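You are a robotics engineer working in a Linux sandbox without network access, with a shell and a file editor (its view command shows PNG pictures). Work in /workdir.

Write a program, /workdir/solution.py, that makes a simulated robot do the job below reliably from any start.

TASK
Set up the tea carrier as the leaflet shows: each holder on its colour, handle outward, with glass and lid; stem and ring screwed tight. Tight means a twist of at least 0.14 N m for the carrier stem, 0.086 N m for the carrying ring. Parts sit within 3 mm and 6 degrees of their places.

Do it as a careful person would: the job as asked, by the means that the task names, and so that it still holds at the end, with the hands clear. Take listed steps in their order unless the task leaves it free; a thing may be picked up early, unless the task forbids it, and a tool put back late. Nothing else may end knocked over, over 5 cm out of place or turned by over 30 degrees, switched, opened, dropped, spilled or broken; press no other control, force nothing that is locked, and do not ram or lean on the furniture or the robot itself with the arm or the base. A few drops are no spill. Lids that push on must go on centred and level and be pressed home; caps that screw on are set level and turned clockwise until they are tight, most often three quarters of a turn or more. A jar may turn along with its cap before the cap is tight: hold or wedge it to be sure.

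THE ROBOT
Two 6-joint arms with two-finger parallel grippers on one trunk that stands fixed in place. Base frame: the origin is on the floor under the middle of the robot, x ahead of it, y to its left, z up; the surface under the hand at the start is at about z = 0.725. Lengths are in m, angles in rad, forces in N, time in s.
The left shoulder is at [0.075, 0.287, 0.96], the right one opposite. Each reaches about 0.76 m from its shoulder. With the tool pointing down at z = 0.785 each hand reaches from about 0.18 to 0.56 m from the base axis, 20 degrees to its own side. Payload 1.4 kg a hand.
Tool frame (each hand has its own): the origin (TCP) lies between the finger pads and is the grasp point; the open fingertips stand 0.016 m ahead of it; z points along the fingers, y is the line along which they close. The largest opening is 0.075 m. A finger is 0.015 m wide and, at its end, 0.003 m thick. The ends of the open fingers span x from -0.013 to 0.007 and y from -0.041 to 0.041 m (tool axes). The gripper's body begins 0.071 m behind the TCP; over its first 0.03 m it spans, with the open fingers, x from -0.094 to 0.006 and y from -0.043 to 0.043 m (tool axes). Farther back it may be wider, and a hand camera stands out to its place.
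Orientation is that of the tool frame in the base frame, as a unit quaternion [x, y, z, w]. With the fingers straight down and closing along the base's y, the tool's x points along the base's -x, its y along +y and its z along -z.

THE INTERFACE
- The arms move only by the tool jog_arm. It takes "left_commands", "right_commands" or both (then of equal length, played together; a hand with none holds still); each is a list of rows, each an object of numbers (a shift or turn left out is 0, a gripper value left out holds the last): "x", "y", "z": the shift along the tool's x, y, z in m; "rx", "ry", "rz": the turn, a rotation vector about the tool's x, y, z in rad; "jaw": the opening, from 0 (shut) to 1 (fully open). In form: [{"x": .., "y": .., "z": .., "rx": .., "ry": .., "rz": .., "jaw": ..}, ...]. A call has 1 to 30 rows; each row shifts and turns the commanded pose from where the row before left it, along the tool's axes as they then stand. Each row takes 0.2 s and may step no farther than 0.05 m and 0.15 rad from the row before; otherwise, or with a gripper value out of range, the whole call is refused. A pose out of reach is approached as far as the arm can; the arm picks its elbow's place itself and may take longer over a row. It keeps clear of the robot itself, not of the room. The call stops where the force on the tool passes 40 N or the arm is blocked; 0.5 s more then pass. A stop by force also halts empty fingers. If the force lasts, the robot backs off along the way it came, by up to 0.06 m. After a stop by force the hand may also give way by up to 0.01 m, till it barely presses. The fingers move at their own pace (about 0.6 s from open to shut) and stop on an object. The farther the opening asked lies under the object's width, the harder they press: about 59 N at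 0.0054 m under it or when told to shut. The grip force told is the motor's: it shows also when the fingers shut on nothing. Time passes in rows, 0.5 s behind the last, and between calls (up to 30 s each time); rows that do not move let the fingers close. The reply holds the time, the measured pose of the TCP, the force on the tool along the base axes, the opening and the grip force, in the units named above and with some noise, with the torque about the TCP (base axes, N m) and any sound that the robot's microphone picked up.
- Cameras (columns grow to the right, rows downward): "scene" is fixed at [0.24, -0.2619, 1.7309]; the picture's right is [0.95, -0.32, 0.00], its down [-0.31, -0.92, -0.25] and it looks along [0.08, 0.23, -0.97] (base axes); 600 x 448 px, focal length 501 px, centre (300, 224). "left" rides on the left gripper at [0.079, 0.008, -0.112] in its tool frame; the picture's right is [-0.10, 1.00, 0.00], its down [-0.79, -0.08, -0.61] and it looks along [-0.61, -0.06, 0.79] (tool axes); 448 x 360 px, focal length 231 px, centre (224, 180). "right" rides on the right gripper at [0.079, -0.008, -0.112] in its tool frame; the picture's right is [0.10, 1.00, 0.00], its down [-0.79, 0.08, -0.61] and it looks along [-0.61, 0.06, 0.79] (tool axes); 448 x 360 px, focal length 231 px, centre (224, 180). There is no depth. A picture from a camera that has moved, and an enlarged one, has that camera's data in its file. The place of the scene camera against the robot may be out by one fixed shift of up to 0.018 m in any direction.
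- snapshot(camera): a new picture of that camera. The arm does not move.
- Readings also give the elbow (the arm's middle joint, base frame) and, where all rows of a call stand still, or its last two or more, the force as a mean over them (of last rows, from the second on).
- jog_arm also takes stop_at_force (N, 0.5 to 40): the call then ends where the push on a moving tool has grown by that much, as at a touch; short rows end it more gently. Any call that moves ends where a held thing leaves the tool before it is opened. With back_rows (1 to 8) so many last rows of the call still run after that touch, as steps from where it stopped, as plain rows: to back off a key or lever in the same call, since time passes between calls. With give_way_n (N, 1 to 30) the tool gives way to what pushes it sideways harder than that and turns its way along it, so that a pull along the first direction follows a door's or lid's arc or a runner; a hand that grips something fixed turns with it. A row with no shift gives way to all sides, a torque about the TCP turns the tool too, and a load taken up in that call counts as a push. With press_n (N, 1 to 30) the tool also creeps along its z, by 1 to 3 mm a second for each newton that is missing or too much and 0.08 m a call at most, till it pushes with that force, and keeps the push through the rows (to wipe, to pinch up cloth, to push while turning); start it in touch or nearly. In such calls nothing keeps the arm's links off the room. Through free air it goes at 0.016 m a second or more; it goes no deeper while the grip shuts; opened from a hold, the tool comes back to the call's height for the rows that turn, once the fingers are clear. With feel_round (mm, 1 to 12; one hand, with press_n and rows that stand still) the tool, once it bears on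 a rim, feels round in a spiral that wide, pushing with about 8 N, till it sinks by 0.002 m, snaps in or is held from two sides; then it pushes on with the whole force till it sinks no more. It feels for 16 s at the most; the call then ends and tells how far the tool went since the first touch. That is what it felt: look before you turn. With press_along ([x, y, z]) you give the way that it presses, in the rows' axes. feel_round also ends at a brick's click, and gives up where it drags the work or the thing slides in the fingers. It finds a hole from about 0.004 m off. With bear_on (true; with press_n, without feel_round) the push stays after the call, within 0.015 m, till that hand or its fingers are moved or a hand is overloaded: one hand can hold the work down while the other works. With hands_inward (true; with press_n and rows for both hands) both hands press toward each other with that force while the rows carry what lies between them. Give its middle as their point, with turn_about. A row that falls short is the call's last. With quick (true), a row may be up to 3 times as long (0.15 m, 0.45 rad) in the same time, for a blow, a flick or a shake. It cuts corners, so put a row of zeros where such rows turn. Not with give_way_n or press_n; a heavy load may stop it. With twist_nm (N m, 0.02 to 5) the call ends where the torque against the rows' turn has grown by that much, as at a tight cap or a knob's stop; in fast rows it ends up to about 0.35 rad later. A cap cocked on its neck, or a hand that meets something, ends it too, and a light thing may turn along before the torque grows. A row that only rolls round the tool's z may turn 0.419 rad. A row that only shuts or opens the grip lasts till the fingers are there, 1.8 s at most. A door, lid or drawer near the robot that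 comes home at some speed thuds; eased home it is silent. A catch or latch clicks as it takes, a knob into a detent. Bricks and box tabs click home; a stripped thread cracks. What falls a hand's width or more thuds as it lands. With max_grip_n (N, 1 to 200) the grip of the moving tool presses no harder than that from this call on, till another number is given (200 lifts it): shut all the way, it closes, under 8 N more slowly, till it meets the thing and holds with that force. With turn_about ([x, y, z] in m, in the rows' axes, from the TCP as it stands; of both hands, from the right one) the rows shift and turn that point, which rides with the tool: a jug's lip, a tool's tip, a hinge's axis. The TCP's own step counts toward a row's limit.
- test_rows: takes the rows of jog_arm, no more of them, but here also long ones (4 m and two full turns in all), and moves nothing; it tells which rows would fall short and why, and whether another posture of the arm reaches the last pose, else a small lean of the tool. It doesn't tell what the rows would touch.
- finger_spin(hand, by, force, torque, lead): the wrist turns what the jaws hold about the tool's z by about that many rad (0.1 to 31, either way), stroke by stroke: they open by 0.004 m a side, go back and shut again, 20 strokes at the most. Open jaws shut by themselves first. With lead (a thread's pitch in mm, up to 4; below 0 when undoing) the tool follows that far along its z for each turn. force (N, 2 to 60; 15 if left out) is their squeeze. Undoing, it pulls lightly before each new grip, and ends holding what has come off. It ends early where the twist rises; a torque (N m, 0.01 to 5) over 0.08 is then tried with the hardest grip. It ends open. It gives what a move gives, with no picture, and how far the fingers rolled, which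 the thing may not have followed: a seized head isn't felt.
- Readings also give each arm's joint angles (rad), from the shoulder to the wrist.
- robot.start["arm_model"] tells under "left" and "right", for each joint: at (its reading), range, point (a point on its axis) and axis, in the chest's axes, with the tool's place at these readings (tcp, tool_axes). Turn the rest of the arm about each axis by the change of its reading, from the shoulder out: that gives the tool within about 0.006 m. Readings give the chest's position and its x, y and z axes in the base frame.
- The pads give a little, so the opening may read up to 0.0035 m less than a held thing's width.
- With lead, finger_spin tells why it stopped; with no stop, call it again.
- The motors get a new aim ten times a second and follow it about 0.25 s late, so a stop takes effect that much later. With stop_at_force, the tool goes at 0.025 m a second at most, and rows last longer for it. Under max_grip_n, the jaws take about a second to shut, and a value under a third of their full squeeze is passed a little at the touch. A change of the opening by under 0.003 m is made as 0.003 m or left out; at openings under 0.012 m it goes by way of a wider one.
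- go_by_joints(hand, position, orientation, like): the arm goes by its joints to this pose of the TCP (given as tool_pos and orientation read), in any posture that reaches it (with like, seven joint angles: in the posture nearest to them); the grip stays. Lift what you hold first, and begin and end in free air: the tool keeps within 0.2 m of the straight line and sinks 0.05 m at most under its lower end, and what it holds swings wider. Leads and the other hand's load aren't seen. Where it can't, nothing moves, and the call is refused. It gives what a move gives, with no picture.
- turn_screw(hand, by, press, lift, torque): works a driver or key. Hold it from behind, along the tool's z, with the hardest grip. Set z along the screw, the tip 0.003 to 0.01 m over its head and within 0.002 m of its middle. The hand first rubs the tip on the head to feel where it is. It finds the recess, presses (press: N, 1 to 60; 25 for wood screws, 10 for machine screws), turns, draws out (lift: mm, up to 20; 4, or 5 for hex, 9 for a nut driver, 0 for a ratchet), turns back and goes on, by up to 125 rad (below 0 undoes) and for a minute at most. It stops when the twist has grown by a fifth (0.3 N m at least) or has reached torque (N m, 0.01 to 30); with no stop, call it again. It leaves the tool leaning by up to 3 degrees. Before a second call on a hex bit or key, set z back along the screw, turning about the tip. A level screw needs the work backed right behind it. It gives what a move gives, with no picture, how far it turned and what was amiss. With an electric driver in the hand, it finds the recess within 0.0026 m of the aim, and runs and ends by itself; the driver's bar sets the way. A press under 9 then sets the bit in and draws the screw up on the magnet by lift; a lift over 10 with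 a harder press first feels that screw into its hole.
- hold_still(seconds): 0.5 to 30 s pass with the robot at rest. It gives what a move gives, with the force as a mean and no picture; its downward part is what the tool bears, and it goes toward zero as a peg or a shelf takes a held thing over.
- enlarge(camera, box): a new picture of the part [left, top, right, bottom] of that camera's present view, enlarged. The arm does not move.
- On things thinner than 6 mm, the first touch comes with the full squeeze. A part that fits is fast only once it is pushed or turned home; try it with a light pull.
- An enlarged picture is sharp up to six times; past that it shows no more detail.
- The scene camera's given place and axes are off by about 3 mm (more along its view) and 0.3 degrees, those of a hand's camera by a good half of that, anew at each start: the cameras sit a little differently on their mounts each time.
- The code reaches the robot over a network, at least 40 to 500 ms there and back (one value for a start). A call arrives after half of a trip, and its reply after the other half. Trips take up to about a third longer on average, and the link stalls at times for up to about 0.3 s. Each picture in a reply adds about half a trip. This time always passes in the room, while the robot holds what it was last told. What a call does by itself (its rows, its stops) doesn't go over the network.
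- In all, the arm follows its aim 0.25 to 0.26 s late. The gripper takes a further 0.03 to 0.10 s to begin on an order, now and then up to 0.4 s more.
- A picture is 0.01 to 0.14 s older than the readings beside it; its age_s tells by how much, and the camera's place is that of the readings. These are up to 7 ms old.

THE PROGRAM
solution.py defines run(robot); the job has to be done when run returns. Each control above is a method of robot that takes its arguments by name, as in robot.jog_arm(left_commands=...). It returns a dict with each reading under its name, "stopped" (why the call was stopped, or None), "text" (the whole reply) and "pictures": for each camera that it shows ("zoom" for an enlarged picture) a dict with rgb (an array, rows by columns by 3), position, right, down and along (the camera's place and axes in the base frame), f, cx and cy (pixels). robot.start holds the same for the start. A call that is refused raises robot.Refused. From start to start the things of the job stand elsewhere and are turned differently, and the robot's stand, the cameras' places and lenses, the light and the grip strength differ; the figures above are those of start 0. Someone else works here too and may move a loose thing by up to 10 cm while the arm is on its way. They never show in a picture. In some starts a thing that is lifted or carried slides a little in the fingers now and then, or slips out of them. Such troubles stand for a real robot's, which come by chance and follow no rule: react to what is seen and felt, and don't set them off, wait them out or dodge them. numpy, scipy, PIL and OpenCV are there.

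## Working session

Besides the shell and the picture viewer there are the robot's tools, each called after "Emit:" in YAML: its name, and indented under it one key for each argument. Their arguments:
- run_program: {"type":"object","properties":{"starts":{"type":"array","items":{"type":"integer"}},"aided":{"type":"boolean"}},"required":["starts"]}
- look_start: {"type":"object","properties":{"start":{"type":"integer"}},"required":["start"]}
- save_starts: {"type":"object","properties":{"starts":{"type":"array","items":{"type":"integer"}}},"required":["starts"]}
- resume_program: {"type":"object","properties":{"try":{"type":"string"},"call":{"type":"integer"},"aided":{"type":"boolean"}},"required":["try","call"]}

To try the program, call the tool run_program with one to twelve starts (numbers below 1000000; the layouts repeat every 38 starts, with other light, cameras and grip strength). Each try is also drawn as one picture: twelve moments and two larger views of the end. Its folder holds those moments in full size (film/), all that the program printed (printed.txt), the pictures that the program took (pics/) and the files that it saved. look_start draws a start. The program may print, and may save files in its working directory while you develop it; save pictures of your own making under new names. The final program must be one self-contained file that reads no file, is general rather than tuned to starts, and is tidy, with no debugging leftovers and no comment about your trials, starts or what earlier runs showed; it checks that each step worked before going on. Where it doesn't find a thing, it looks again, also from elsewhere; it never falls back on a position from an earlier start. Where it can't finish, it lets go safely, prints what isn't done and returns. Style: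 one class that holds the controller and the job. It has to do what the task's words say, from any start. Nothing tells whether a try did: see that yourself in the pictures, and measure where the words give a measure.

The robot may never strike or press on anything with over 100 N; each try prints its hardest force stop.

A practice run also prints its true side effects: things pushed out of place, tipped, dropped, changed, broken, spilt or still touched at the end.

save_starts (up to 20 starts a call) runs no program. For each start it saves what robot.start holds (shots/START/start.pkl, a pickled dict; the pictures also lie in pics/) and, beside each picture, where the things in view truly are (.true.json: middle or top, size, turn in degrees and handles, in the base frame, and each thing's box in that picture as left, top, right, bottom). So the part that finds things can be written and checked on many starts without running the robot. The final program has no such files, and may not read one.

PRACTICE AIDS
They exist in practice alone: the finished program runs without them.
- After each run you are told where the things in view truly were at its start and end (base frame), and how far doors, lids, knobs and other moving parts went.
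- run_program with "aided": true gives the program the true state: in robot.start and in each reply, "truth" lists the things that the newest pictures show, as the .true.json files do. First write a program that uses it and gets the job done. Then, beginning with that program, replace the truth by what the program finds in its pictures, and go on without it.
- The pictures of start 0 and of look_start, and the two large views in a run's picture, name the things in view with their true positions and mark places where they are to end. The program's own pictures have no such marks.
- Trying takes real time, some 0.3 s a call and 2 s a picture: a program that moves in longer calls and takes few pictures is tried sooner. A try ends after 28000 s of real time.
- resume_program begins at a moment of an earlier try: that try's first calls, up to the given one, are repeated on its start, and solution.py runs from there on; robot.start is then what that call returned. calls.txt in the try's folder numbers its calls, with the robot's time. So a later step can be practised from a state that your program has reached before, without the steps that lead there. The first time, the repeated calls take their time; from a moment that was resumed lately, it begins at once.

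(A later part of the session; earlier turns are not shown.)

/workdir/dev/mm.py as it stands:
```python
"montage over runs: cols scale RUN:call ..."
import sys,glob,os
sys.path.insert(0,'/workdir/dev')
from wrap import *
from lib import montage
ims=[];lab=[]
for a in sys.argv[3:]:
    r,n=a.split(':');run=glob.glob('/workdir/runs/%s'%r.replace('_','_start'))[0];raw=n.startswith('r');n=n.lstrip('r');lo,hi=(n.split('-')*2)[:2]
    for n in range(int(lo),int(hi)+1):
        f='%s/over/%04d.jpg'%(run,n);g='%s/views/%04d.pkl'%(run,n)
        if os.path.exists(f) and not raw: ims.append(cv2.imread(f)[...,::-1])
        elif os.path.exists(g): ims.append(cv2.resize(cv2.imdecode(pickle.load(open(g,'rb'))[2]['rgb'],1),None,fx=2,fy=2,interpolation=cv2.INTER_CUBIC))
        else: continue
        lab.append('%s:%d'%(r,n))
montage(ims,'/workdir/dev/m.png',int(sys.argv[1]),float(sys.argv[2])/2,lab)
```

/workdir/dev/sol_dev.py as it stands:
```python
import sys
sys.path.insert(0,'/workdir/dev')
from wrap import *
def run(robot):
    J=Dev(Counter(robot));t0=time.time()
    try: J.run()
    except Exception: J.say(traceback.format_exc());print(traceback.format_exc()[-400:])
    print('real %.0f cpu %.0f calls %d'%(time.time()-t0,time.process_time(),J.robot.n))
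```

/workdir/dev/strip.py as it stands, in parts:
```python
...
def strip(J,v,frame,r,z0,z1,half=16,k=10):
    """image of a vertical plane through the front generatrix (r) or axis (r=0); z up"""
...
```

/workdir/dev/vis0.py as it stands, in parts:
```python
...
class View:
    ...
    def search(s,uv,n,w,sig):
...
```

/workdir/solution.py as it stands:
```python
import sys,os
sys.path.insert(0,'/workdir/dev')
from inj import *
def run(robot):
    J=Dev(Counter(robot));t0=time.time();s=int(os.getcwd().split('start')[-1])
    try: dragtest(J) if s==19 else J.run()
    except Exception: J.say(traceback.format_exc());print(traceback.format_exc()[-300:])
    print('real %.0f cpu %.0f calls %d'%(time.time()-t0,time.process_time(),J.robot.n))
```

Emit:
run_program:
  starts: [19]

```text
start 19: the program ran to its end; ended at 221 s after 107 calls; force stops 0; side effects: none; picture: runs/029_start19/film.png
truly, at the start (base frame, m): tea carrier middle [0.469, -0.002, 0.734], turned -96.0 degrees; red glass holder middle [0.437, 0.178, 0.743], turned 98.0 degrees; small tea glass middle [0.346, -0.196, 0.764], turned -8.0 degrees; tea lid middle [0.791, 0.256, 0.738], turned 100.0 degrees; yellow glass holder middle [0.351, 0.268, 0.743], turned 8.0 degrees; small tea glass middle [0.429, -0.193, 0.764], turned -90.0 degrees; tea lid middle [0.654, 0.115, 0.738], turned -56.0 degrees; green glass holder middle [0.347, 0.157, 0.743], turned -2.0 degrees; small tea glass middle [0.526, -0.163, 0.764], turned -78.0 degrees; tea lid middle [0.672, 0.027, 0.738], turned -105.0 degrees; blue glass holder middle [0.547, 0.174, 0.743], turned -3.0 degrees; small tea glass middle [0.362, -0.304, 0.764], turned -36.0 degrees; tea lid middle [0.644, -0.077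, 0.738], turned -92.0 degrees; white glass holder middle [0.45, 0.286, 0.743], turned -146.0 degrees; small tea glass middle [0.467, -0.289, 0.764], turned -125.0 degrees; tea lid middle [0.669, -0.276, 0.738], turned -87.0 degrees
truly, at the end (base frame, m): tea carrier middle [0.469, -0.002, 0.734], turned -96.0 degrees; red glass holder middle [0.437, 0.178, 0.743], turned 98.0 degrees; small tea glass middle [0.346, -0.196, 0.764], turned -8.0 degrees; tea lid middle [0.741, 0.23, 0.739], turned 95.0 degrees; yellow glass holder middle [0.351, 0.268, 0.743], turned 8.0 degrees; small tea glass middle [0.429, -0.193, 0.764], turned -90.0 degrees; tea lid middle [0.654, 0.115, 0.738], turned -56.0 degrees; green glass holder middle [0.347, 0.157, 0.743], turned -2.0 degrees; small tea glass middle [0.526, -0.163, 0.764], turned -78.0 degrees; tea lid middle [0.672, 0.027, 0.738], turned -105.0 degrees; blue glass holder middle [0.547, 0.174, 0.743], turned -3.0 degrees; small tea glass middle [0.362, -0.304, 0.764], turned -36.0 degrees; tea lid middle [0.644, -0.077, 0.738], turned -92.0 degrees; white glass holder middle [0.45, 0.286, 0.743], turned -146.0 degrees; small tea glass middle [0.467, -0.289, 0.764], turned -125.0 degrees; tea lid middle [0.669, -0.276, 0.738], turned -87.0 degrees
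real 221 cpu 35 calls 107
```

```bash
cd /workdir && sed -n '/CHECKPOINT/,$p' runs/029_start19/log.txt | cut -c1-160; python dev/mm.py 4 0.7 029_19:r88-97
```

```text
86 t163 CHECKPOINT holder
86 t163 PLAN lid for the blue place left 18.064162715662597 drag 54.99999999999999
90 t191 follow 90 [161, 161, 146, 161, 156] 0.1s lid:0.70 [-0.2 -0.8  1. ]
92 t194   miss [-3.03  0.81 -3.82 -0.3   0.32  0.25]
93 t196   miss [ 1.12 -0.74  2.12 -0.08 -0.11  0.18]
94 t198   miss [ 0.14  0.4  -1.41  0.1  -0.08  0.15]
95 t201   sink -0.016 [ 7.05 -0.74  0.46 -0.25 -2.18 -0.04] [-1.0, 1.5, 1.1]
97 t205   dragged [10.25  3.93 -1.07  0.46 -4.08  0.76] [0.6, 0.5, 1.7]
107 t221 lid for the blue place (143, 159) 0.7387095 0.8569472677399667
107 t221 SOUGHT lid for the blue place True 0.86 [741.3 235.4 725. ] [0. 0. 0.]
```

View /workdir/dev/m.png

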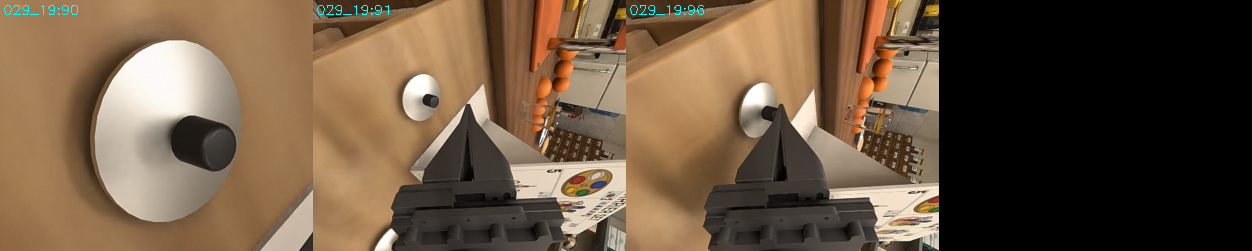

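```bash
cd /workdir && cp dev/sol_dev.py solution.py && df -h /workdir | tail -1 && du -sh runs
```

```text
/dev/vda        252G  6.4G   75G   8% /
5.0G	runs
```

Emit:
run_program:
  starts: [57,42,38,44,53,56,46,48,49,51]

```text
start 57: the program ran to its end; ended at 2595 s after 1143 calls; force stops 0; side effects: none; picture: runs/030_start57/film.png
truly, at the start (base frame, m): tea carrier middle [0.469, -0.002, 0.734], turned -96.0 degrees; red glass holder middle [0.437, 0.178, 0.743], turned 98.0 degrees; small tea glass middle [0.346, -0.195, 0.764], turned -8.0 degrees; tea lid middle [0.791, 0.257, 0.738], turned 100.0 degrees; yellow glass holder middle [0.351, 0.269, 0.743], turned 8.0 degrees; small tea glass middle [0.429, -0.193, 0.764], turned -90.0 degrees; tea lid middle [0.654, 0.116, 0.738], turned -56.0 degrees; green glass holder middle [0.347, 0.157, 0.743], turned -2.0 degrees; small tea glass middle [0.526, -0.163, 0.764], turned -78.0 degrees; tea lid middle [0.672, 0.027, 0.738], turned -105.0 degrees; blue glass holder middle [0.547, 0.174, 0.743], turned -3.0 degrees; small tea glass middle [0.362, -0.304, 0.764], turned -36.0 degrees; tea lid middle [0.644, -0.077, 0.738], turned -92.0 degrees; white glass holder middle [0.45, 0.286, 0.743], turned -146.0 degrees; small tea glass middle [0.467, -0.289, 0.764], turned -125.0 degrees; tea lid middle [0.669, -0.276, 0.738], turned -87.0 degrees
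truly, at the end (base frame, m): tea carrier middle [0.469, -0.003, 0.734], turned -96.0 degrees; red glass holder middle [0.395, 0.006, 0.747], turned 172.0 degrees; small tea glass middle [0.456, 0.062, 0.772], turned 14.0 degrees; tea lid middle [0.526, 0.03, 0.819], turned 54.0 degrees; yellow glass holder middle [0.439, -0.07, 0.747], turned -114.0 degrees; small tea glass middle [0.518, -0.048, 0.772], turned -79.0 degrees; tea lid middle [0.403, 0.004, 0.819], turned -72.0 degrees; green glass holder middle [0.524, -0.053, 0.747], turned -43.0 degrees; small tea glass middle [0.403, 0.004, 0.772], turned -35.0 degrees; tea lid middle [0.442, -0.064, 0.819], turned -118.0 degrees; blue glass holder middle [0.534, 0.035, 0.747], turned 30.0 degrees; tea lid middle [0.518, -0.047, 0.819], turned -85.0 degrees; white glass holder middle [0.454, 0.07, 0.747], turned 102.0 degrees; small tea glass middle [0.442, -0.063, 0.772], turned -111.0 degrees; tea lid middle [0.456, 0.063, 0.819], turned -55.0 degrees; carrier sugar bowl middle [0.469, -0.002, 0.873], turned -128.0 degrees
Not done: nothing
real 3270 cpu 245 calls 1143

start 42: the program ran to its end; ended at 1954 s after 1050 calls; force stops 0; side effects: none; picture: runs/030_start42/film.png
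truly, at the start (base frame, m): tea carrier middle [0.401, -0.102, 0.734], turned -93.0 degrees; red glass holder middle [0.392, 0.062, 0.743], turned 35.0 degrees; small tea glass middle [0.334, -0.28, 0.764], turned -90.0 degrees; tea lid middle [0.589, 0.074, 0.738], turned -93.0 degrees; yellow glass holder middle [0.309, 0.151, 0.743], turned -15.0 degrees; small tea glass middle [0.414, -0.272, 0.764], turned -74.0 degrees; tea lid middle [0.596, -0.008, 0.738], turned 140.0 degrees; green glass holder middle [0.287, 0.061, 0.743], turned 108.0 degrees; small tea glass middle [0.507, -0.299, 0.764], turned -84.0 degrees; tea lid middle [0.563, -0.099, 0.738], turned 85.0 degrees; blue glass holder middle [0.495, 0.08, 0.743], turned 53.0 degrees; small tea glass middle [0.297, -0.394, 0.764], turned -19.0 degrees; tea lid middle [0.599, -0.187, 0.738], turned -123.0 degrees; white glass holder middle [0.404, 0.17, 0.743], turned 59.0 degrees; small tea glass middle [0.396, -0.373, 0.764], turned -108.0 degrees; tea lid middle [0.608, -0.296, 0.738], turned -5.0 degrees
truly, at the end (base frame, m): tea carrier middle [0.401, -0.103, 0.734], turned -94.0 degrees; red glass holder middle [0.327, -0.098, 0.747], turned 177.0 degrees; small tea glass middle [0.452, -0.144, 0.772], turned -68.0 degrees; tea lid middle [0.376, -0.164, 0.819], turned -135.0 degrees; yellow glass holder middle [0.373, -0.171, 0.747], turned -112.0 degrees; small tea glass middle [0.335, -0.099, 0.772], turned -28.0 degrees; tea lid middle [0.386, -0.039, 0.819], turned 137.0 degrees; green glass holder middle [0.459, -0.15, 0.747], turned -39.0 degrees; small tea glass middle [0.376, -0.164, 0.772], turned -57.0 degrees; tea lid middle [0.453, -0.144, 0.819], turned 58.0 degrees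; blue glass holder middle [0.465, -0.063, 0.747], turned 32.0 degrees; small tea glass middle [0.457, -0.067, 0.772], turned 33.0 degrees; tea lid middle [0.457, -0.066, 0.819], turned -102.0 degrees; white glass holder middle [0.383, -0.031, 0.747], turned 105.0 degrees; small tea glass middle [0.385, -0.039, 0.772], turned -87.0 degrees; tea lid middle [0.336, -0.098, 0.819], turned 28.0 degrees
Not done: nothing
real 2597 cpu 207 calls 1050

start 38: the program ran to its end; ended at 1991 s after 936 calls; force stops 0; side effects: none; picture: runs/030_start38/film.png
truly, at the start (base frame, m): tea carrier middle [0.353, -0.038, 0.734], turned -88.0 degrees; red glass holder middle [0.353, 0.121, 0.743], turned 10.0 degrees; small tea glass middle [0.27, -0.189, 0.764], turned 178.0 degrees; tea lid middle [0.532, 0.116, 0.738], turned -100.0 degrees; yellow glass holder middle [0.262, 0.233, 0.743], turned -62.0 degrees; small tea glass middle [0.37, -0.218, 0.764], turned -23.0 degrees; tea lid middle [0.55, 0.029, 0.738], turned -92.0 degrees; green glass holder middle [0.26, 0.137, 0.743], turned 39.0 degrees; small tea glass middle [0.555, -0.125, 0.764], turned -89.0 degrees; tea lid middle [0.559, -0.054, 0.738], turned -92.0 degrees; blue glass holder middle [0.447, 0.129, 0.743], turned 57.0 degrees; small tea glass middle [0.273, -0.349, 0.764], turned 144.0 degrees; tea lid middle [0.554, -0.231, 0.738], turned 62.0 degrees; white glass holder middle [0.354, 0.214, 0.743], turned 60.0 degrees; small tea glass middle [0.35, -0.295, 0.764], turned -90.0 degrees; tea lid middle [0.254, -0.263, 0.738], turned 2.0 degrees
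truly, at the end (base frame, m): tea carrier middle [0.353, -0.038, 0.734], turned -88.0 degrees; red glass holder middle [0.279, -0.04, 0.747], turned -179.0 degrees; small tea glass middle [0.408, -0.075, 0.772], turned 179.0 degrees; tea lid middle [0.336, -0.102, 0.819], turned -135.0 degrees; yellow glass holder middle [0.334, -0.109, 0.747], turned -105.0 degrees; tea lid middle [0.409, -0.075, 0.819], turned -115.0 degrees; green glass holder middle [0.415, -0.08, 0.747], turned -34.0 degrees; tea lid middle [0.407, 0.003, 0.819], turned -94.0 degrees; blue glass holder middle [0.412, 0.007, 0.747], turned 38.0 degrees; small tea glass middle [0.33, 0.024, 0.772], turned -154.0 degrees; tea lid middle [0.288, -0.041, 0.819], turned 95.0 degrees; white glass holder middle [0.328, 0.032, 0.747], turned 111.0 degrees; tea lid middle [0.331, 0.023, 0.819], turned -8.0 degrees; carrier sugar bowl middle [0.354, -0.038, 0.873], turned 142.0 degrees; copper bowl cover middle [0.354, -0.038, 0.893], turned -113.0 degrees; carrier stem middle [0.353, -0.038, 0.823], turned 3.0 degrees
Mishap: the tray is not where it was
Not done: nothing
real 2660 cpu 194 calls 936

start 44: the program ran to its end; ended at 2127 s after 1071 calls; force stops 0; side effects: none; picture: runs/030_start44/film.png
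truly, at the start (base frame, m): tea carrier middle [0.385, -0.045, 0.734], turned -88.0 degrees; red glass holder middle [0.377, 0.118, 0.743], turned 121.0 degrees; small tea glass middle [0.274, -0.21, 0.764], turned -57.0 degrees; tea lid middle [0.568, 0.152, 0.738], turned -87.0 degrees; yellow glass holder middle [0.316, 0.208, 0.743], turned -1.0 degrees; small tea glass middle [0.407, -0.209, 0.764], turned -93.0 degrees; tea lid middle [0.562, 0.072, 0.738], turned -82.0 degrees; green glass holder middle [0.286, 0.123, 0.743], turned 109.0 degrees; small tea glass middle [0.541, -0.211, 0.764], turned -109.0 degrees; tea lid middle [0.577, -0.015, 0.738], turned -66.0 degrees; blue glass holder middle [0.475, 0.12, 0.743], turned 42.0 degrees; small tea glass middle [0.306, -0.326, 0.764], turned 20.0 degrees; tea lid middle [0.569, -0.116, 0.738], turned 140.0 degrees; white glass holder middle [0.405, 0.219, 0.743], turned 55.0 degrees; small tea glass middle [0.427, -0.305, 0.764], turned 73.0 degrees; tea lid middle [0.616, -0.212, 0.738], turned 90.0 degrees
truly, at the end (base frame, m): tea carrier middle [0.385, -0.045, 0.734], turned -89.0 degrees; red glass holder middle [0.31, -0.047, 0.747], turned -178.0 degrees; small tea glass middle [0.364, 0.018, 0.772], turned -26.0 degrees; tea lid middle [0.319, -0.046, 0.819], turned -126.0 degrees; yellow glass holder middle [0.364, -0.116, 0.747], turned -107.0 degrees; small tea glass middle [0.366, -0.107, 0.772], turned -71.0 degrees; tea lid middle [0.441, -0.082, 0.819], turned -107.0 degrees; green glass holder middle [0.446, -0.087, 0.747], turned -35.0 degrees; small tea glass middle [0.438, -0.004, 0.772], turned -90.0 degrees; tea lid middle [0.438, -0.005, 0.819], turned -64.0 degrees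; blue glass holder middle [0.444, 0.001, 0.747], turned 38.0 degrees; small tea glass middle [0.44, -0.082, 0.772], turned 53.0 degrees; tea lid middle [0.367, -0.107, 0.819], turned 152.0 degrees; white glass holder middle [0.36, 0.025, 0.747], turned 109.0 degrees; small tea glass middle [0.319, -0.047, 0.772], turned 154.0 degrees; tea lid middle [0.362, 0.018, 0.819], turned 118.0 degrees
Mishap: the right arm was stopped: stopped in row 6 (right hand): the held thing left the tool; the commanded pose is now the measured one
Not done: nothing
real 2883 cpu 216 calls 1071

start 53: the program ran to its end; ended at 2123 s after 1124 calls; force stops 0; side effects: none; picture: runs/030_start53/film.png
truly, at the start (base frame, m): tea carrier middle [0.372, -0.093, 0.734], turned -89.0 degrees; red glass holder middle [0.364, 0.077, 0.743], turned 50.0 degrees; small tea glass middle [0.274, -0.293, 0.764], turned -144.0 degrees; tea lid middle [0.546, -0.016, 0.738], turned -23.0 degrees; yellow glass holder middle [0.222, 0.179, 0.743], turned -119.0 degrees; small tea glass middle [0.361, -0.251, 0.764], turned -104.0 degrees; tea lid middle [0.667, 0.163, 0.738], turned 98.0 degrees; green glass holder middle [0.255, 0.076, 0.743], turned 50.0 degrees; small tea glass middle [0.453, -0.246, 0.764], turned 88.0 degrees; tea lid middle [0.532, -0.113, 0.738], turned -83.0 degrees; blue glass holder middle [0.472, 0.086, 0.743], turned 171.0 degrees; small tea glass middle [0.23, -0.376, 0.764], turned 83.0 degrees; tea lid middle [0.543, -0.193, 0.738], turned -97.0 degrees; white glass holder middle [0.329, 0.189, 0.743], turned -60.0 degrees; small tea glass middle [0.315, -0.387, 0.764], turned 17.0 degrees; tea lid middle [0.551, -0.302, 0.738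], turned -73.0 degrees
truly, at the end (base frame, m): tea carrier middle [0.372, -0.093, 0.734], turned -89.0 degrees; red glass holder middle [0.298, -0.094, 0.747], turned -179.0 degrees; small tea glass middle [0.352, -0.155, 0.772], turned -143.0 degrees; tea lid middle [0.426, -0.131, 0.819], turned -47.0 degrees; yellow glass holder middle [0.349, -0.164, 0.747], turned -108.0 degrees; small tea glass middle [0.425, -0.052, 0.772], turned -76.0 degrees; tea lid middle [0.426, -0.053, 0.819], turned 66.0 degrees; green glass holder middle [0.433, -0.135, 0.747], turned -35.0 degrees; small tea glass middle [0.305, -0.094, 0.772], turned 119.0 degrees; tea lid middle [0.353, -0.155, 0.819], turned -78.0 degrees; blue glass holder middle [0.432, -0.048, 0.747], turned 37.0 degrees; small tea glass middle [0.35, -0.031, 0.772], turned 146.0 degrees; tea lid middle [0.306, -0.094, 0.819], turned -65.0 degrees; white glass holder middle [0.348, -0.023, 0.747], turned 109.0 degrees; small tea glass middle [0.425, -0.131, 0.772], turned 71.0 degrees; tea lid middle [0.351, -0.03, 0.819], turned -23.0 degrees
Mishap: the glass for the yellow place does not go into its place
Mishap: the left arm was stopped: stopped in row 15 (left hand): the held thing left the tool; the commanded pose is now the measured one
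Not done: nothing
real 2901 cpu 226 calls 1124

start 56: the program ran to its end; ended at 1836 s after 963 calls; force stops 0; side effects: none; picture: runs/030_start56/film.png
truly, at the start (base frame, m): tea carrier middle [0.393, -0.142, 0.734], turned -92.0 degrees; red glass holder middle [0.407, 0.028, 0.743], turned 35.0 degrees; small tea glass middle [0.314, -0.325, 0.764], turned 65.0 degrees; tea lid middle [0.597, 0.014, 0.738], turned -85.0 degrees; yellow glass holder middle [0.301, 0.117, 0.743], turned 34.0 degrees; small tea glass middle [0.399, -0.446, 0.764], turned -11.0 degrees; tea lid middle [0.58, -0.06, 0.738], turned -90.0 degrees; green glass holder middle [0.316, 0.029, 0.743], turned 47.0 degrees; small tea glass middle [0.582, -0.327, 0.764], turned 14.0 degrees; tea lid middle [0.571, -0.148, 0.738], turned -84.0 degrees; blue glass holder middle [0.495, 0.03, 0.743], turned 53.0 degrees; small tea glass middle [0.31, -0.425, 0.764], turned -38.0 degrees; tea lid middle [0.594, -0.241, 0.738], turned -176.0 degrees; white glass holder middle [0.404, 0.12, 0.743], turned 59.0 degrees; small tea glass middle [0.464, -0.345, 0.764], turned 165.0 degrees; tea lid middle [0.671, -0.406, 0.738], turned 164.0 degrees
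truly, at the end (base frame, m): tea carrier middle [0.394, -0.142, 0.734], turned -93.0 degrees; red glass holder middle [0.319, -0.139, 0.747], turned 178.0 degrees; small tea glass middle [0.445, -0.183, 0.772], turned 76.0 degrees; tea lid middle [0.376, -0.079, 0.819], turned -100.0 degrees; yellow glass holder middle [0.367, -0.212, 0.747], turned -111.0 degrees; small tea glass middle [0.376, -0.078, 0.772], turned 4.0 degrees; tea lid middle [0.449, -0.107, 0.819], turned -117.0 degrees; green glass holder middle [0.452, -0.188, 0.747], turned -38.0 degrees; small tea glass middle [0.328, -0.138, 0.772], turned 40.0 degrees; tea lid middle [0.371, -0.203, 0.819], turned -109.0 degrees; blue glass holder middle [0.456, -0.101, 0.747], turned 34.0 degrees; small tea glass middle [0.449, -0.105, 0.772], turned 15.0 degrees; tea lid middle [0.328, -0.138, 0.819], turned -159.0 degrees; white glass holder middle [0.374, -0.071, 0.747], turned 106.0 degrees; small tea glass middle [0.37, -0.204, 0.772], turned -161.0 degrees; tea lid middle [0.445, -0.184, 0.819], turned -150.0 degrees
Not done: nothing
real 2631 cpu 293 calls 963

start 46: the program ran to its end; ended at 1909 s after 1014 calls; force stops 0; side effects: none; picture: runs/030_start46/film.png
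truly, at the start (base frame, m): tea carrier middle [0.35, -0.095, 0.734], turned -90.0 degrees; red glass holder middle [0.357, 0.078, 0.743], turned 35.0 degrees; small tea glass middle [0.275, -0.242, 0.764], turned -11.0 degrees; tea lid middle [0.53, 0.075, 0.738], turned -90.0 degrees; yellow glass holder middle [0.259, 0.182, 0.743], turned 180.0 degrees; small tea glass middle [0.374, -0.253, 0.764], turned -79.0 degrees; tea lid middle [0.545, -0.011, 0.738], turned 109.0 degrees; green glass holder middle [0.258, 0.071, 0.743], turned 26.0 degrees; small tea glass middle [0.628, -0.362, 0.764], turned -21.0 degrees; tea lid middle [0.561, -0.102, 0.738], turned -91.0 degrees; blue glass holder middle [0.445, 0.08, 0.743], turned 53.0 degrees; small tea glass middle [0.235, -0.35, 0.764], turned -178.0 degrees; tea lid middle [0.51, -0.177, 0.738], turned -93.0 degrees; white glass holder middle [0.354, 0.17, 0.743], turned 59.0 degrees; small tea glass middle [0.362, -0.384, 0.764], turned 23.0 degrees; tea lid middle [0.485, -0.27, 0.738], turned -132.0 degrees
truly, at the end (base frame, m): tea carrier middle [0.35, -0.095, 0.734], turned -90.0 degrees; red glass holder middle [0.275, -0.095, 0.747], turned 180.0 degrees; small tea glass middle [0.329, -0.032, 0.772], turned 17.0 degrees; tea lid middle [0.404, -0.057, 0.819], turned -105.0 degrees; yellow glass holder middle [0.326, -0.166, 0.747], turned -108.0 degrees; small tea glass middle [0.284, -0.094, 0.772], turned -43.0 degrees; tea lid middle [0.33, -0.031, 0.819], turned 106.0 degrees; green glass holder middle [0.41, -0.139, 0.747], turned -37.0 degrees; small tea glass middle [0.403, -0.134, 0.772], turned 48.0 degrees; tea lid middle [0.284, -0.095, 0.819], turned -72.0 degrees; blue glass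 holder middle [0.41, -0.052, 0.747], turned 36.0 degrees; small tea glass middle [0.329, -0.159, 0.772], turned -166.0 degrees; tea lid middle [0.328, -0.159, 0.819], turned -72.0 degrees; white glass holder middle [0.327, -0.025, 0.747], turned 108.0 degrees; small tea glass middle [0.402, -0.057, 0.772], turned 70.0 degrees; tea lid middle [0.402, -0.134, 0.819], turned -100.0 degrees
Not done: nothing
real 2589 cpu 264 calls 1014

start 48: the program ran to its end; ended at 1989 s after 959 calls; force stops 0; side effects: none; picture: runs/030_start48/film.png
truly, at the start (base frame, m): tea carrier middle [0.412, -0.039, 0.734], turned -92.0 degrees; red glass holder middle [0.414, 0.109, 0.743], turned 178.0 degrees; small tea glass middle [0.259, -0.145, 0.764], turned 171.0 degrees; tea lid middle [0.6, 0.144, 0.738], turned -75.0 degrees; yellow glass holder middle [0.313, 0.223, 0.743], turned 41.0 degrees; small tea glass middle [0.365, -0.221, 0.764], turned -84.0 degrees; tea lid middle [0.58, 0.058, 0.738], turned -85.0 degrees; green glass holder middle [0.316, 0.125, 0.743], turned -102.0 degrees; small tea glass middle [0.468, -0.207, 0.764], turned 77.0 degrees; tea lid middle [0.571, -0.12, 0.738], turned -76.0 degrees; blue glass holder middle [0.504, 0.14, 0.743], turned -180.0 degrees; small tea glass middle [0.336, -0.304, 0.764], turned 152.0 degrees; tea lid middle [0.556, -0.205, 0.738], turned 119.0 degrees; white glass holder middle [0.404, 0.22, 0.743], turned 59.0 degrees; small tea glass middle [0.42, -0.292, 0.764], turned 0.0 degrees; tea lid middle [0.746, -0.298, 0.738], turned -108.0 degrees
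truly, at the end (base frame, m): tea carrier middle [0.413, -0.038, 0.734], turned -92.0 degrees; red glass holder middle [0.339, -0.035, 0.747], turned 178.0 degrees; small tea glass middle [0.391, -0.1, 0.772], turned 164.0 degrees; tea lid middle [0.395, 0.025, 0.819], turned -99.0 degrees; yellow glass holder middle [0.387, -0.108, 0.747], turned -110.0 degrees; small tea glass middle [0.465, -0.08, 0.772], turned -60.0 degrees; tea lid middle [0.468, -0.002, 0.819], turned -91.0 degrees; green glass holder middle [0.471, -0.085, 0.747], turned -38.0 degrees; small tea glass middle [0.347, -0.036, 0.772], turned 110.0 degrees; tea lid middle [0.466, -0.079, 0.819], turned -71.0 degrees; blue glass holder middle [0.475, 0.004, 0.747], turned 34.0 degrees; small tea glass middle [0.468, -0.001, 0.772], turned -164.0 degrees; tea lid middle [0.347, -0.036, 0.819], turned 147.0 degrees; white glass holder middle [0.393, 0.034, 0.747], turned 105.0 degrees; small tea glass middle [0.394, 0.025, 0.772], turned 33.0 degrees; tea lid middle [0.391, -0.099, 0.819], turned -82.0 degrees
Not done: nothing
real 2675 cpu 212 calls 959

start 49: the program ran to its end; ended at 2274 s after 1069 calls; force stops 0; side effects: none; picture: runs/030_start49/film.png
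truly, at the start (base frame, m): tea carrier middle [0.436, 0.001, 0.734], turned -92.0 degrees; red glass holder middle [0.457, 0.178, 0.743], turned 35.0 degrees; small tea glass middle [0.653, -0.162, 0.764], turned -11.0 degrees; tea lid middle [0.637, 0.163, 0.738], turned -91.0 degrees; yellow glass holder middle [0.353, 0.308, 0.743], turned 121.0 degrees; small tea glass middle [0.398, -0.171, 0.764], turned -79.0 degrees; tea lid middle [0.609, 0.085, 0.738], turned -103.0 degrees; green glass holder middle [0.356, 0.17, 0.743], turned 48.0 degrees; small tea glass middle [0.532, -0.17, 0.764], turned -175.0 degrees; tea lid middle [0.634, -0.001, 0.738], turned -67.0 degrees; blue glass holder middle [0.545, 0.18, 0.743], turned 53.0 degrees; small tea glass middle [0.355, -0.266, 0.764], turned 169.0 degrees; tea lid middle [0.598, -0.082, 0.738], turned -91.0 degrees; white glass holder middle [0.454, 0.27, 0.743], turned 59.0 degrees; small tea glass middle [0.448, -0.256, 0.764], turned -101.0 degrees; tea lid middle [0.752, -0.267, 0.738], turned 146.0 degrees
truly, at the end (base frame, m): tea carrier middle [0.436, 0.0, 0.734], turned -92.0 degrees; red glass holder middle [0.362, 0.003, 0.747], turned 178.0 degrees; small tea glass middle [0.49, 0.036, 0.772], turned 58.0 degrees; tea lid middle [0.488, -0.04, 0.819], turned -121.0 degrees; yellow glass holder middle [0.411, -0.07, 0.747], turned -110.0 degrees; small tea glass middle [0.488, -0.04, 0.772], turned -71.0 degrees; tea lid middle [0.414, -0.063, 0.819], turned -124.0 degrees; green glass holder middle [0.495, -0.045, 0.747], turned -38.0 degrees; small tea glass middle [0.37, 0.003, 0.772], turned -119.0 degrees; tea lid middle [0.492, 0.037, 0.819], turned -85.0 degrees; blue glass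 holder middle [0.497, 0.042, 0.747], turned 34.0 degrees; small tea glass middle [0.418, 0.063, 0.772], turned -156.0 degrees; tea lid middle [0.37, 0.004, 0.819], turned -64.0 degrees; white glass holder middle [0.416, 0.072, 0.747], turned 106.0 degrees; small tea glass middle [0.413, -0.062, 0.772], turned -113.0 degrees; tea lid middle [0.419, 0.063, 0.819], turned 158.0 degrees
Mishap: the holder for the green place is not where it was
Not done: nothing
real 2947 cpu 202 calls 1069

start 51: the program ran to its end; ended at 2129 s after 969 calls; force stops 0; side effects: none; picture: runs/030_start51/film.png
truly, at the start (base frame, m): tea carrier middle [0.382, -0.046, 0.734], turned -87.0 degrees; red glass holder middle [0.416, 0.119, 0.743], turned -143.0 degrees; small tea glass middle [0.298, -0.224, 0.764], turned -5.0 degrees; tea lid middle [0.552, 0.122, 0.738], turned -68.0 degrees; yellow glass holder middle [0.299, 0.222, 0.743], turned 42.0 degrees; small tea glass middle [0.309, -0.339, 0.764], turned 34.0 degrees; tea lid middle [0.607, 0.04, 0.738], turned -86.0 degrees; green glass holder middle [0.315, 0.125, 0.743], turned 54.0 degrees; small tea glass middle [0.399, -0.238, 0.764], turned -63.0 degrees; tea lid middle [0.731, 0.238, 0.738], turned -108.0 degrees; blue glass holder middle [0.6, -0.048, 0.743], turned -173.0 degrees; small tea glass middle [0.746, -0.292, 0.764], turned 22.0 degrees; tea lid middle [0.555, -0.125, 0.738], turned -83.0 degrees; white glass holder middle [0.404, 0.22, 0.743], turned 59.0 degrees; small tea glass middle [0.389, -0.336, 0.764], turned 91.0 degrees; tea lid middle [0.532, -0.215, 0.738], turned -96.0 degrees
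truly, at the end (base frame, m): tea carrier middle [0.382, -0.046, 0.734], turned -87.0 degrees; red glass holder middle [0.307, -0.05, 0.747], turned -177.0 degrees; small tea glass middle [0.438, -0.082, 0.772], turned -1.0 degrees; tea lid middle [0.438, -0.083, 0.819], turned -91.0 degrees; yellow glass holder middle [0.362, -0.118, 0.747], turned -105.0 degrees; small tea glass middle [0.358, 0.015, 0.772], turned 94.0 degrees; tea lid middle [0.358, 0.015, 0.819], turned -85.0 degrees; green glass holder middle [0.444, -0.086, 0.747], turned -33.0 degrees; tea lid middle [0.434, -0.004, 0.819], turned -129.0 degrees; blue glass holder middle [0.439, 0.001, 0.747], turned 39.0 degrees; tea lid middle [0.364, -0.111, 0.819], turned -68.0 degrees; white glass holder middle [0.355, 0.024, 0.747], turned 111.0 degrees; tea lid middle [0.315, -0.05, 0.819], turned -43.0 degrees; carrier sugar bowl middle [0.382, -0.047, 0.873], turned -127.0 degrees; copper bowl cover middle [0.382, -0.046, 0.893], turned -42.0 degrees; carrier stem middle [0.382, -0.046, 0.823], turned -1.0 degrees
Not done: nothing
real 2808 cpu 216 calls 969
```

```bash
cd /workdir; cat > dev/chk.py <<'E'
"per-run summary of threads, mishaps, worst judged"
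import sys,glob,re
for run in sorted(glob.glob('/workdir/runs/%s*'%sys.argv[1]),key=lambda r:int(r.split('start')[-1])):
    L=[re.sub(' +',' ',l.strip()).replace('[ ','[') for l in open(run+'/log.txt')]
    out=[]
    for k in('stem','ring'):
        st=[(i,l) for i,l in enumerate(L) if ' STROKE ' in l and ' %s '%k in l]
        if not st: out.append(k+' none');continue
        i=st[-1][0];rd=[l for l in L[:i] if 'READINGS' in l][-1].split('READINGS')[1]
        z=lambda l:re.findall(r'\[([^\]]*)\]',l)[0].split()[2]
        j=[l for l in L if 'JUDGED %s'%k in l][-1].split()
        out.append('%s n%d z %s>%s%s mis %s'%(k,len(st),z(st[0][1]),z(st[-1][1]),rd,j[-1]))
    last={}
    for l in L:
        if ' JUDGED ' in l: last[re.split(' True| False',l.split('JUDGED ')[1])[0]]=float(l.split()[-1])
    print(run.split('start')[-1],' | '.join(out),'| worst',max(last.values()),'redo',sum(' False ' in l and 'JUDGED' in l for l in L),'relay',sum(' relay ' in l for l in L))
    for l in L:
        if re.search('MISHAP|MISSING|STOP|Traceback',l): print('    ',l[:130])
E
python dev/chk.py 030
```

```text
38 stem n9 z 10.6>7.1 [0.43, 0.48, 0.48, 0.49] mis 0.14 | ring n13 z 182.7>178.3 [0.4, 0.37, 0.37, 0.37] mis 0.16 | worst 0.59 redo 0 relay 0
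     714 t1566 MISHAP the tray is not where it was
42 stem n9 z 10.4>7.5 [0.31, 0.29, 0.3, 0.31] mis 0.14 | ring n25 z 183.8>178.4 [0.38, 0.24, 0.24, 0.22] mis 0.08 | worst 0.56 redo 1 relay 1
44 stem n9 z 10.9>7.3 [0.63, 0.55, 0.54, 0.55] mis 0.09 | ring n24 z 183.8>178.7 [0.4, 0.39, 0.35, 0.32] mis 0.16 | worst 0.46 redo 2 relay 1
     542 t1125 MISHAP the right arm was stopped: stopped in row 6 (right hand): the held thing left the tool; the commanded pose is now
46 stem n9 z 10.9>7.6 [0.62, 0.64, 0.58, 0.61] mis 0.1 | ring n24 z 183.5>177.9 [0.31, 0.28, 0.24, 0.21] mis 0.16 | worst 0.59 redo 1 relay 1
48 stem n9 z 11.5>7.9 [0.37, 0.36, 0.39, 0.37] mis 0.08 | ring n13 z 180.1>178. [0.38, 0.35, 0.29, 0.3] mis 0.1 | worst 0.52 redo 1 relay 1
49 stem n9 z 11.7>8.3 [0.46, 0.47, 0.48, 0.45] mis 0.04 | ring n25 z 183.5>178.3 [0.36, 0.32, 0.36, 0.28] mis 0.08 | worst 0.6 redo 1 relay 1
     165 t368 MISHAP the holder for the green place is not where it was
51 stem n9 z 11.1>7.6 [0.34, 0.32, 0.34, 0.33] mis 0.09 | ring n13 z 182.7>178.2 [0.36, 0.26, 0.25, 0.24] mis 0.12 | worst 0.55 redo 2 relay 2
53 stem n9 z 11.3>7.8 [0.54, 0.53, 0.52, 0.52] mis 0.07 | ring n26 z 183.5>178.2 [0.38, 0.21, 0.22, 0.19] mis 0.11 | worst 0.46 redo 0 relay 1
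     380 t752 MISHAP the glass for the yellow place does not go into its place
     761 t1484 MISHAP the left arm was stopped: stopped in row 15 (left hand): the held thing left the tool; the commanded pose is now 
     1098 t2074 STOP stopped in row 4 (left hand): the held thing left the tool; the commanded pose is now the measured one
56 stem n9 z 10.9>7. [0.42, 0.42, 0.45, 0.44] mis 0.16 | ring n13 z 183.6>178.5 [0.33, 0.32, 0.31, 0.28] mis 0.08 | worst 0.45 redo 3 relay 0
57 stem n11 z 11.8>8.3 [0.42, 0.36, 0.35, 0.38] mis 0.09 | ring n25 z 183.1>178.1 [0.36, 0.28, 0.26, 0.23] mis 0.23 | worst 0.51 redo 3 relay 1
```

View /workdir/runs/030_start53/film.png

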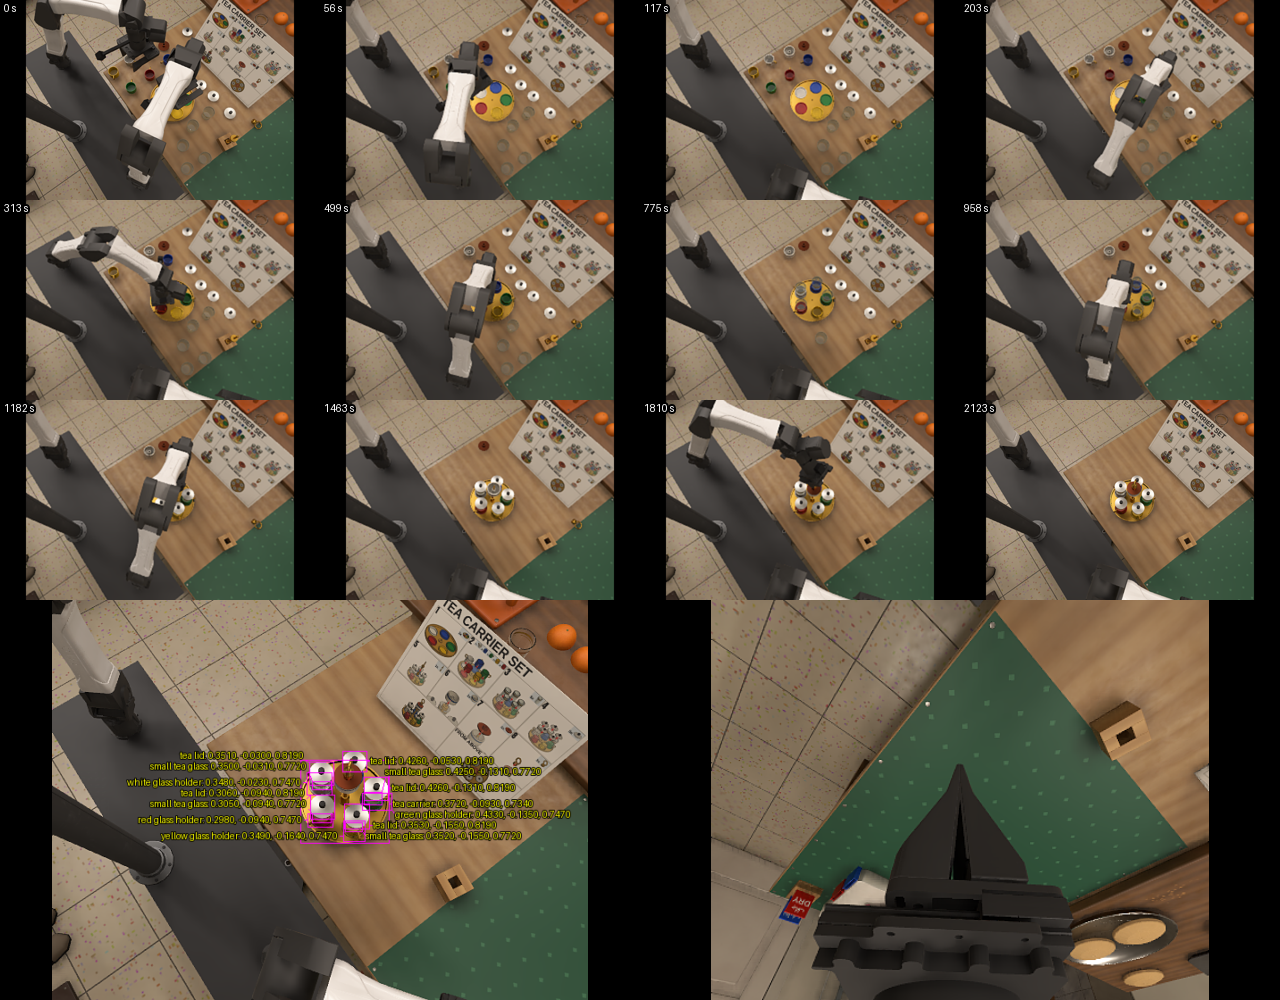

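```bash
cd /workdir && awk '$1>=700 && $1<=730' runs/030_start38/log.txt | cut -c1-170; echo; awk '$1>=335 && $1<=420' runs/030_start53/log.txt | grep -v "  miss" | cut -c1-150; python dev/mm.py 4 0.7 030_38:710-714 030_53:345-379
```

```text
700 t1536 follow 700 [142, 142, 105, 43, 100] 0.1s ring:0.51 [-0.2  1.4  0.3]
702 t1540   miss [-0.4   2.65 -0.23  0.26 -0.17 -0.04]
703 t1543   miss [-0.02  1.33  0.37  0.06  0.38  0.23]
704 t1545   miss [-0.45 -0.11 -0.91  0.28  0.39  0.1 ]
705 t1545 follow 705 [114, 129, 0, 64, 129] 0.1s ring:0.41 [-0.3  0.4 -0.1]
706 t1549   at [-0.94  1.46 -0.39  0.35  0.08 -0.35]
707 t1551   opening 0.037 22.0
709 t1552 follow 709 [96, 109, 77, 61, 68] 0.1s ring:0.39 [ 0.3 -0.  -0.1]
709 t1552   low [ 22  22  22  22  22  22  35  48  74 100 113 113 113 126 139 152 152] [0 0 0 0 0 0 0 0 0 0 0 2 4 4 4 2 0] 20
712 t1563 follow 712 [130, 131, 107, 131, 101] 0.1s ring:0.53 [ 0. -0. -0.]
712 t1563 follow 712 [39, 0] 0.1s cover:0.44 [-0.7  0.   0.2]
713 t1566   miss [-0.5   0.03 -1.08  0.08 -0.06 -0.41]
714 t1566 follow 714 [134, 136, 79, 113, 136] 0.1s ring:0.55 [-0. -0. -0.]
714 t1566 follow 714 [0, 0] 0.2s 
714 t1566 MISHAP the tray is not where it was
716 t1568 follow 716 [86, 77, 78, 89, 75] 0.1s ring:0.50 [-0. -0. -0.]
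718 t1570 follow 718 [125, 135, 85, 96, 76] 0.1s ring:0.51 [-0. -0. -0.]
718 t1570   low [152 139 126 113 113 100  74  48  35  22  22  22] [0 4 6 6 6 6 6 4 2 0 0 0] 21
720 t1580   sink 0.008 [-0.81 -0.26  9.84 -0.03  0.45 -0.09] [0.1, 0.5, -0.1]
721 t1582   sink -0.004 [ 2.78 -0.57 -0.24  0.17 -0.57 -0.31] [0.2, -0.5, 3.9]
725 t1586 follow 725 [119, 120, 86, 67, 43] 0.1s ring:0.43 [0.4 0.6 0. ]
730 t1601 follow 730 [546, 546, 0, 0, 0, 0, 360, 242, 0, 0, 107, 0, 0, 0] 0.7s tray:0.77 [-0.6 -0.1 -0. ]

335 t660 follow 335 [212, 214, 198, 191, 135] 0.2s glass:0.39 [-0.1 -0.1  0.2]
335 t660 follow 335 [1345, 1352] 0.3s tray:0.66 [0.1 0.6 0.1] holder:0.58 [0.1 0.5 0.1] holder:0.53 [0.2 0.6 0.1] holder:0.38 [0.2 0.7 0.1] holder:0.4
345 t684   sink 0.023 [-6.85 -2.34 34.76 -0.51  1.07 -0.33] [-2.0, -1.7, 14.4]
346 t686   low [61 61 61] [0 0 0] 21
348 t687 follow 348 [99, 164, 143, 173, 171] 0.2s glass:0.34 [10.8  2.2 -0.7]
348 t687 follow 348 [1420, 1436] 0.3s tray:0.67 [ 1.2 -0.5 -0. ] holder:0.57 [ 1.2 -0.4 -0.2] holder:0.55 [ 1.1 -0.4  0. ] holder:0.39 [ 1.1 -0.5  0.2
351 t693 follow 351 [169, 149, 215, 222, 210] 0.2s glass:0.40 [8.7 2.4 2.6]
351 t693 follow 351 [1220, 1221] 0.3s tray:0.68 [-0.7 -0.7 -0.3] holder:0.59 [-0.7 -0.7 -0.2] holder:0.53 [-0.7 -0.6 -0.1] holder:0.41 [-0.7 -0.7 -0.3
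355 t703   sink 0.023 [ 0.24  0.28 23.32 -0.15  0.22 -0.2 ] [0.7, 1.2, 0.5]
356 t705   sink -0.004 [ 0.12  0.02  7.28 -0.05 -0.01 -0.29] [0.8, -0.1, 6.2]
357 t707   low [61 61 61] [0 0 0] 21
359 t709 follow 359 [196, 201, 192, 170, 159] 0.2s glass:0.35 [ 0.  -0.1 -0. ]
359 t709 follow 359 [966, 941] 0.3s tray:0.66 [-0.2 -0.2  0.3] holder:0.59 [-0.2 -0.1  0.4] holder:0.26 [-0.3 -0.2  0.3] holder:0.37 [-0.3 -0.2  0.3] 
362 t715 follow 362 [204, 210, 217, 228, 174] 0.2s glass:0.36 [ 0. -0.  0.]
362 t715 follow 362 [911, 824] 0.3s tray:0.65 [-1.   0.1 -0.1] holder:0.61 [-0.9  0.1  0.1] holder:0.30 [-0.9  0.1 -0.1] holder:0.33 [-0.9  0.1 -0.2] 
366 t724   sink 0.023 [ 0.35  0.02 22.31 -0.2   0.11 -0.03] [0.2, 0.1, 0.1]
367 t726   sink -0.004 [-0.02  0.26  7.7  -0.08 -0.2  -0.04] [0.4, -0.2, 4.6]
368 t728   low [61 61 61] [0 0 0] 21
370 t730 follow 370 [195, 194, 144, 191, 185] 0.2s glass:0.34 [ 0. -0.  0.]
370 t730 follow 370 [991, 926] 0.3s tray:0.66 [-0.5  0.1  0.1] holder:0.59 [-0.5  0.1  0.2] holder:0.29 [-0.5  0.1  0.1] holder:0.39 [-0.5  0.1 -0. ] 
373 t736 follow 373 [202, 205, 215, 0, 191] 0.2s glass:0.36 [-0.  0.  0.]
373 t736 follow 373 [904, 848] 0.3s tray:0.64 [-0.6  0.4  0.1] holder:0.60 [-0.6  0.4  0.2] holder:0.31 [-0.5  0.4  0. ] holder:0.32 [-0.5  0.5 -0. ] 
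378 t748   sink 0.023 [ 0.41  0.34 23.25 -0.04 -0.05 -0.08] [0.4, -0.2, -0.4]
379 t750   sink -0.004 [ 0.25 -0.04  7.28 -0.03 -0.14 -0.06] [0.1, -0.2, 6.3]
380 t752 MISHAP the glass for the yellow place does not go into its place
382 t753 follow 382 [103, 109, 102, 103, 69] 0.1s glass:0.39 [ 0. -0. -0.]
384 t754 follow 384 [185, 190, 150, 195, 170] 0.2s glass:0.32 [0. 0. 0.]
384 t754   low [61 61 61 61 61 35 22 22 22] [0 0 0 0 0 0 0 0 0] 21
386 t760   sink 0.008 [ 0.66  0.27 11.49  0.21 -0.4   0.06] [-0.3, 0.0, -0.8]
387 t762   sink -0.004 [ 1.22  0.21  7.41  0.05 -0.05 -0.06] [0.7, 0.0, 7.9]
391 t766 follow 391 [356, 350, 192, 290, 219] 0.2s glass:0.45 [-1.9  1.8 -0. ]
396 t781 follow 396 [724, 724, 723, 723, 725, 713, 720, 720, 712, 715, 723, 714, 723, 714] 0.8s tray:0.73 [ 0.3 -0.5  0.2]
400 t796 follow 400 [2598, 2585] 0.5s tray:0.75 [ 0.7 -0.   0.3] holder:0.61 [0.7 0.  0.2] holder:0.35 [0.6 0.  0.3] holder:0.60 [ 0.7 -0.1  0.4] hold
402 t800 follow 402 [2279, 2252] 0.5s tray:0.70 [0.2 0.  0.2] holder:0.56 [0.2 0.1 0.1] holder:0.43 [0.1 0.  0.1] holder:0.51 [ 0.1 -0.1  0.2] holder:
404 t807 follow 404 [2222, 2212] 0.4s tray:0.73 [ 0.6 -0.5  0.1] holder:0.55 [ 0.6 -0.5 -0. ] holder:0.44 [ 0.5 -0.5  0.1] holder:0.60 [ 0.5 -0.5  0.1
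404 t807 JUDGED glass for the red place True 0.6 [ 0.4  0.6 -0.6] [  -0.1    0.3 -150.2] 0.31
404 t807 JUDGED glass for the green place True 0.6 [-0.5 -0.8 -0.5] [ 0.1 -0.  80.1] 0.34
404 t807 JUDGED glass for the blue place True 0.67 [ 0.2 -0.3 -0.3] [ 0.1  0.2 -9.9] 0.14
404 t807 JUDGED glass for the white place True 0.59 [ 0.6 -0.5 -1. ] [ -0.2  -0.7 -49.7] 0.41
404 t807 PLAN glass for the yellow place right 0.026073223937382973 seat 0.0356496596495387
407 t814 follow 407 [326, 347, 363, 331, 343] 0.2s glass:0.42 [0.3 0.5 0.1]
411 t820 follow 411 [356, 400, 227, 378, 407] 0.2s glass:0.54 [-0.   0.4 -0. ]
412 t822   at [ 0.21  0.06 -0.29  0.53  0.03 -0.33]
413 t824   opening 0.0488 21.8
415 t826 follow 415 [320, 318, 218, 238, 368] 0.2s glass:0.57 [ 0.3 -0.4 -0. ]
415 t826   low [22 22 22 35 61 61 61 61 61] [0 0 0 0 0 0 0 0 0] 20
417 t830 follow 417 [321, 323, 244, 216, 310] 0.2s glass:0.59 [-0.1 -0.1  0. ]
417 t830 follow 417 [1300, 1300] 0.4s tray:0.66 [ 0.  -0.1 -0.1] holder:0.55 [ 0.  -0.1 -0.1] holder:0.33 [ 0.  -0.1 -0.1] holder:0.41 [ 0.  -0.1 -0.1
419 t833 follow 419 [307, 307, 212, 220, 300] 0.2s glass:0.56 [-0. -0.  0.]
419 t833 follow 419 [1218, 1220] 0.4s tray:0.65 [0.2 0.5 0.1] holder:0.57 [0.2 0.5 0.1] holder:0.28 [0.2 0.5 0. ] holder:0.37 [0.2 0.5 0.1] holder:0.5
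```

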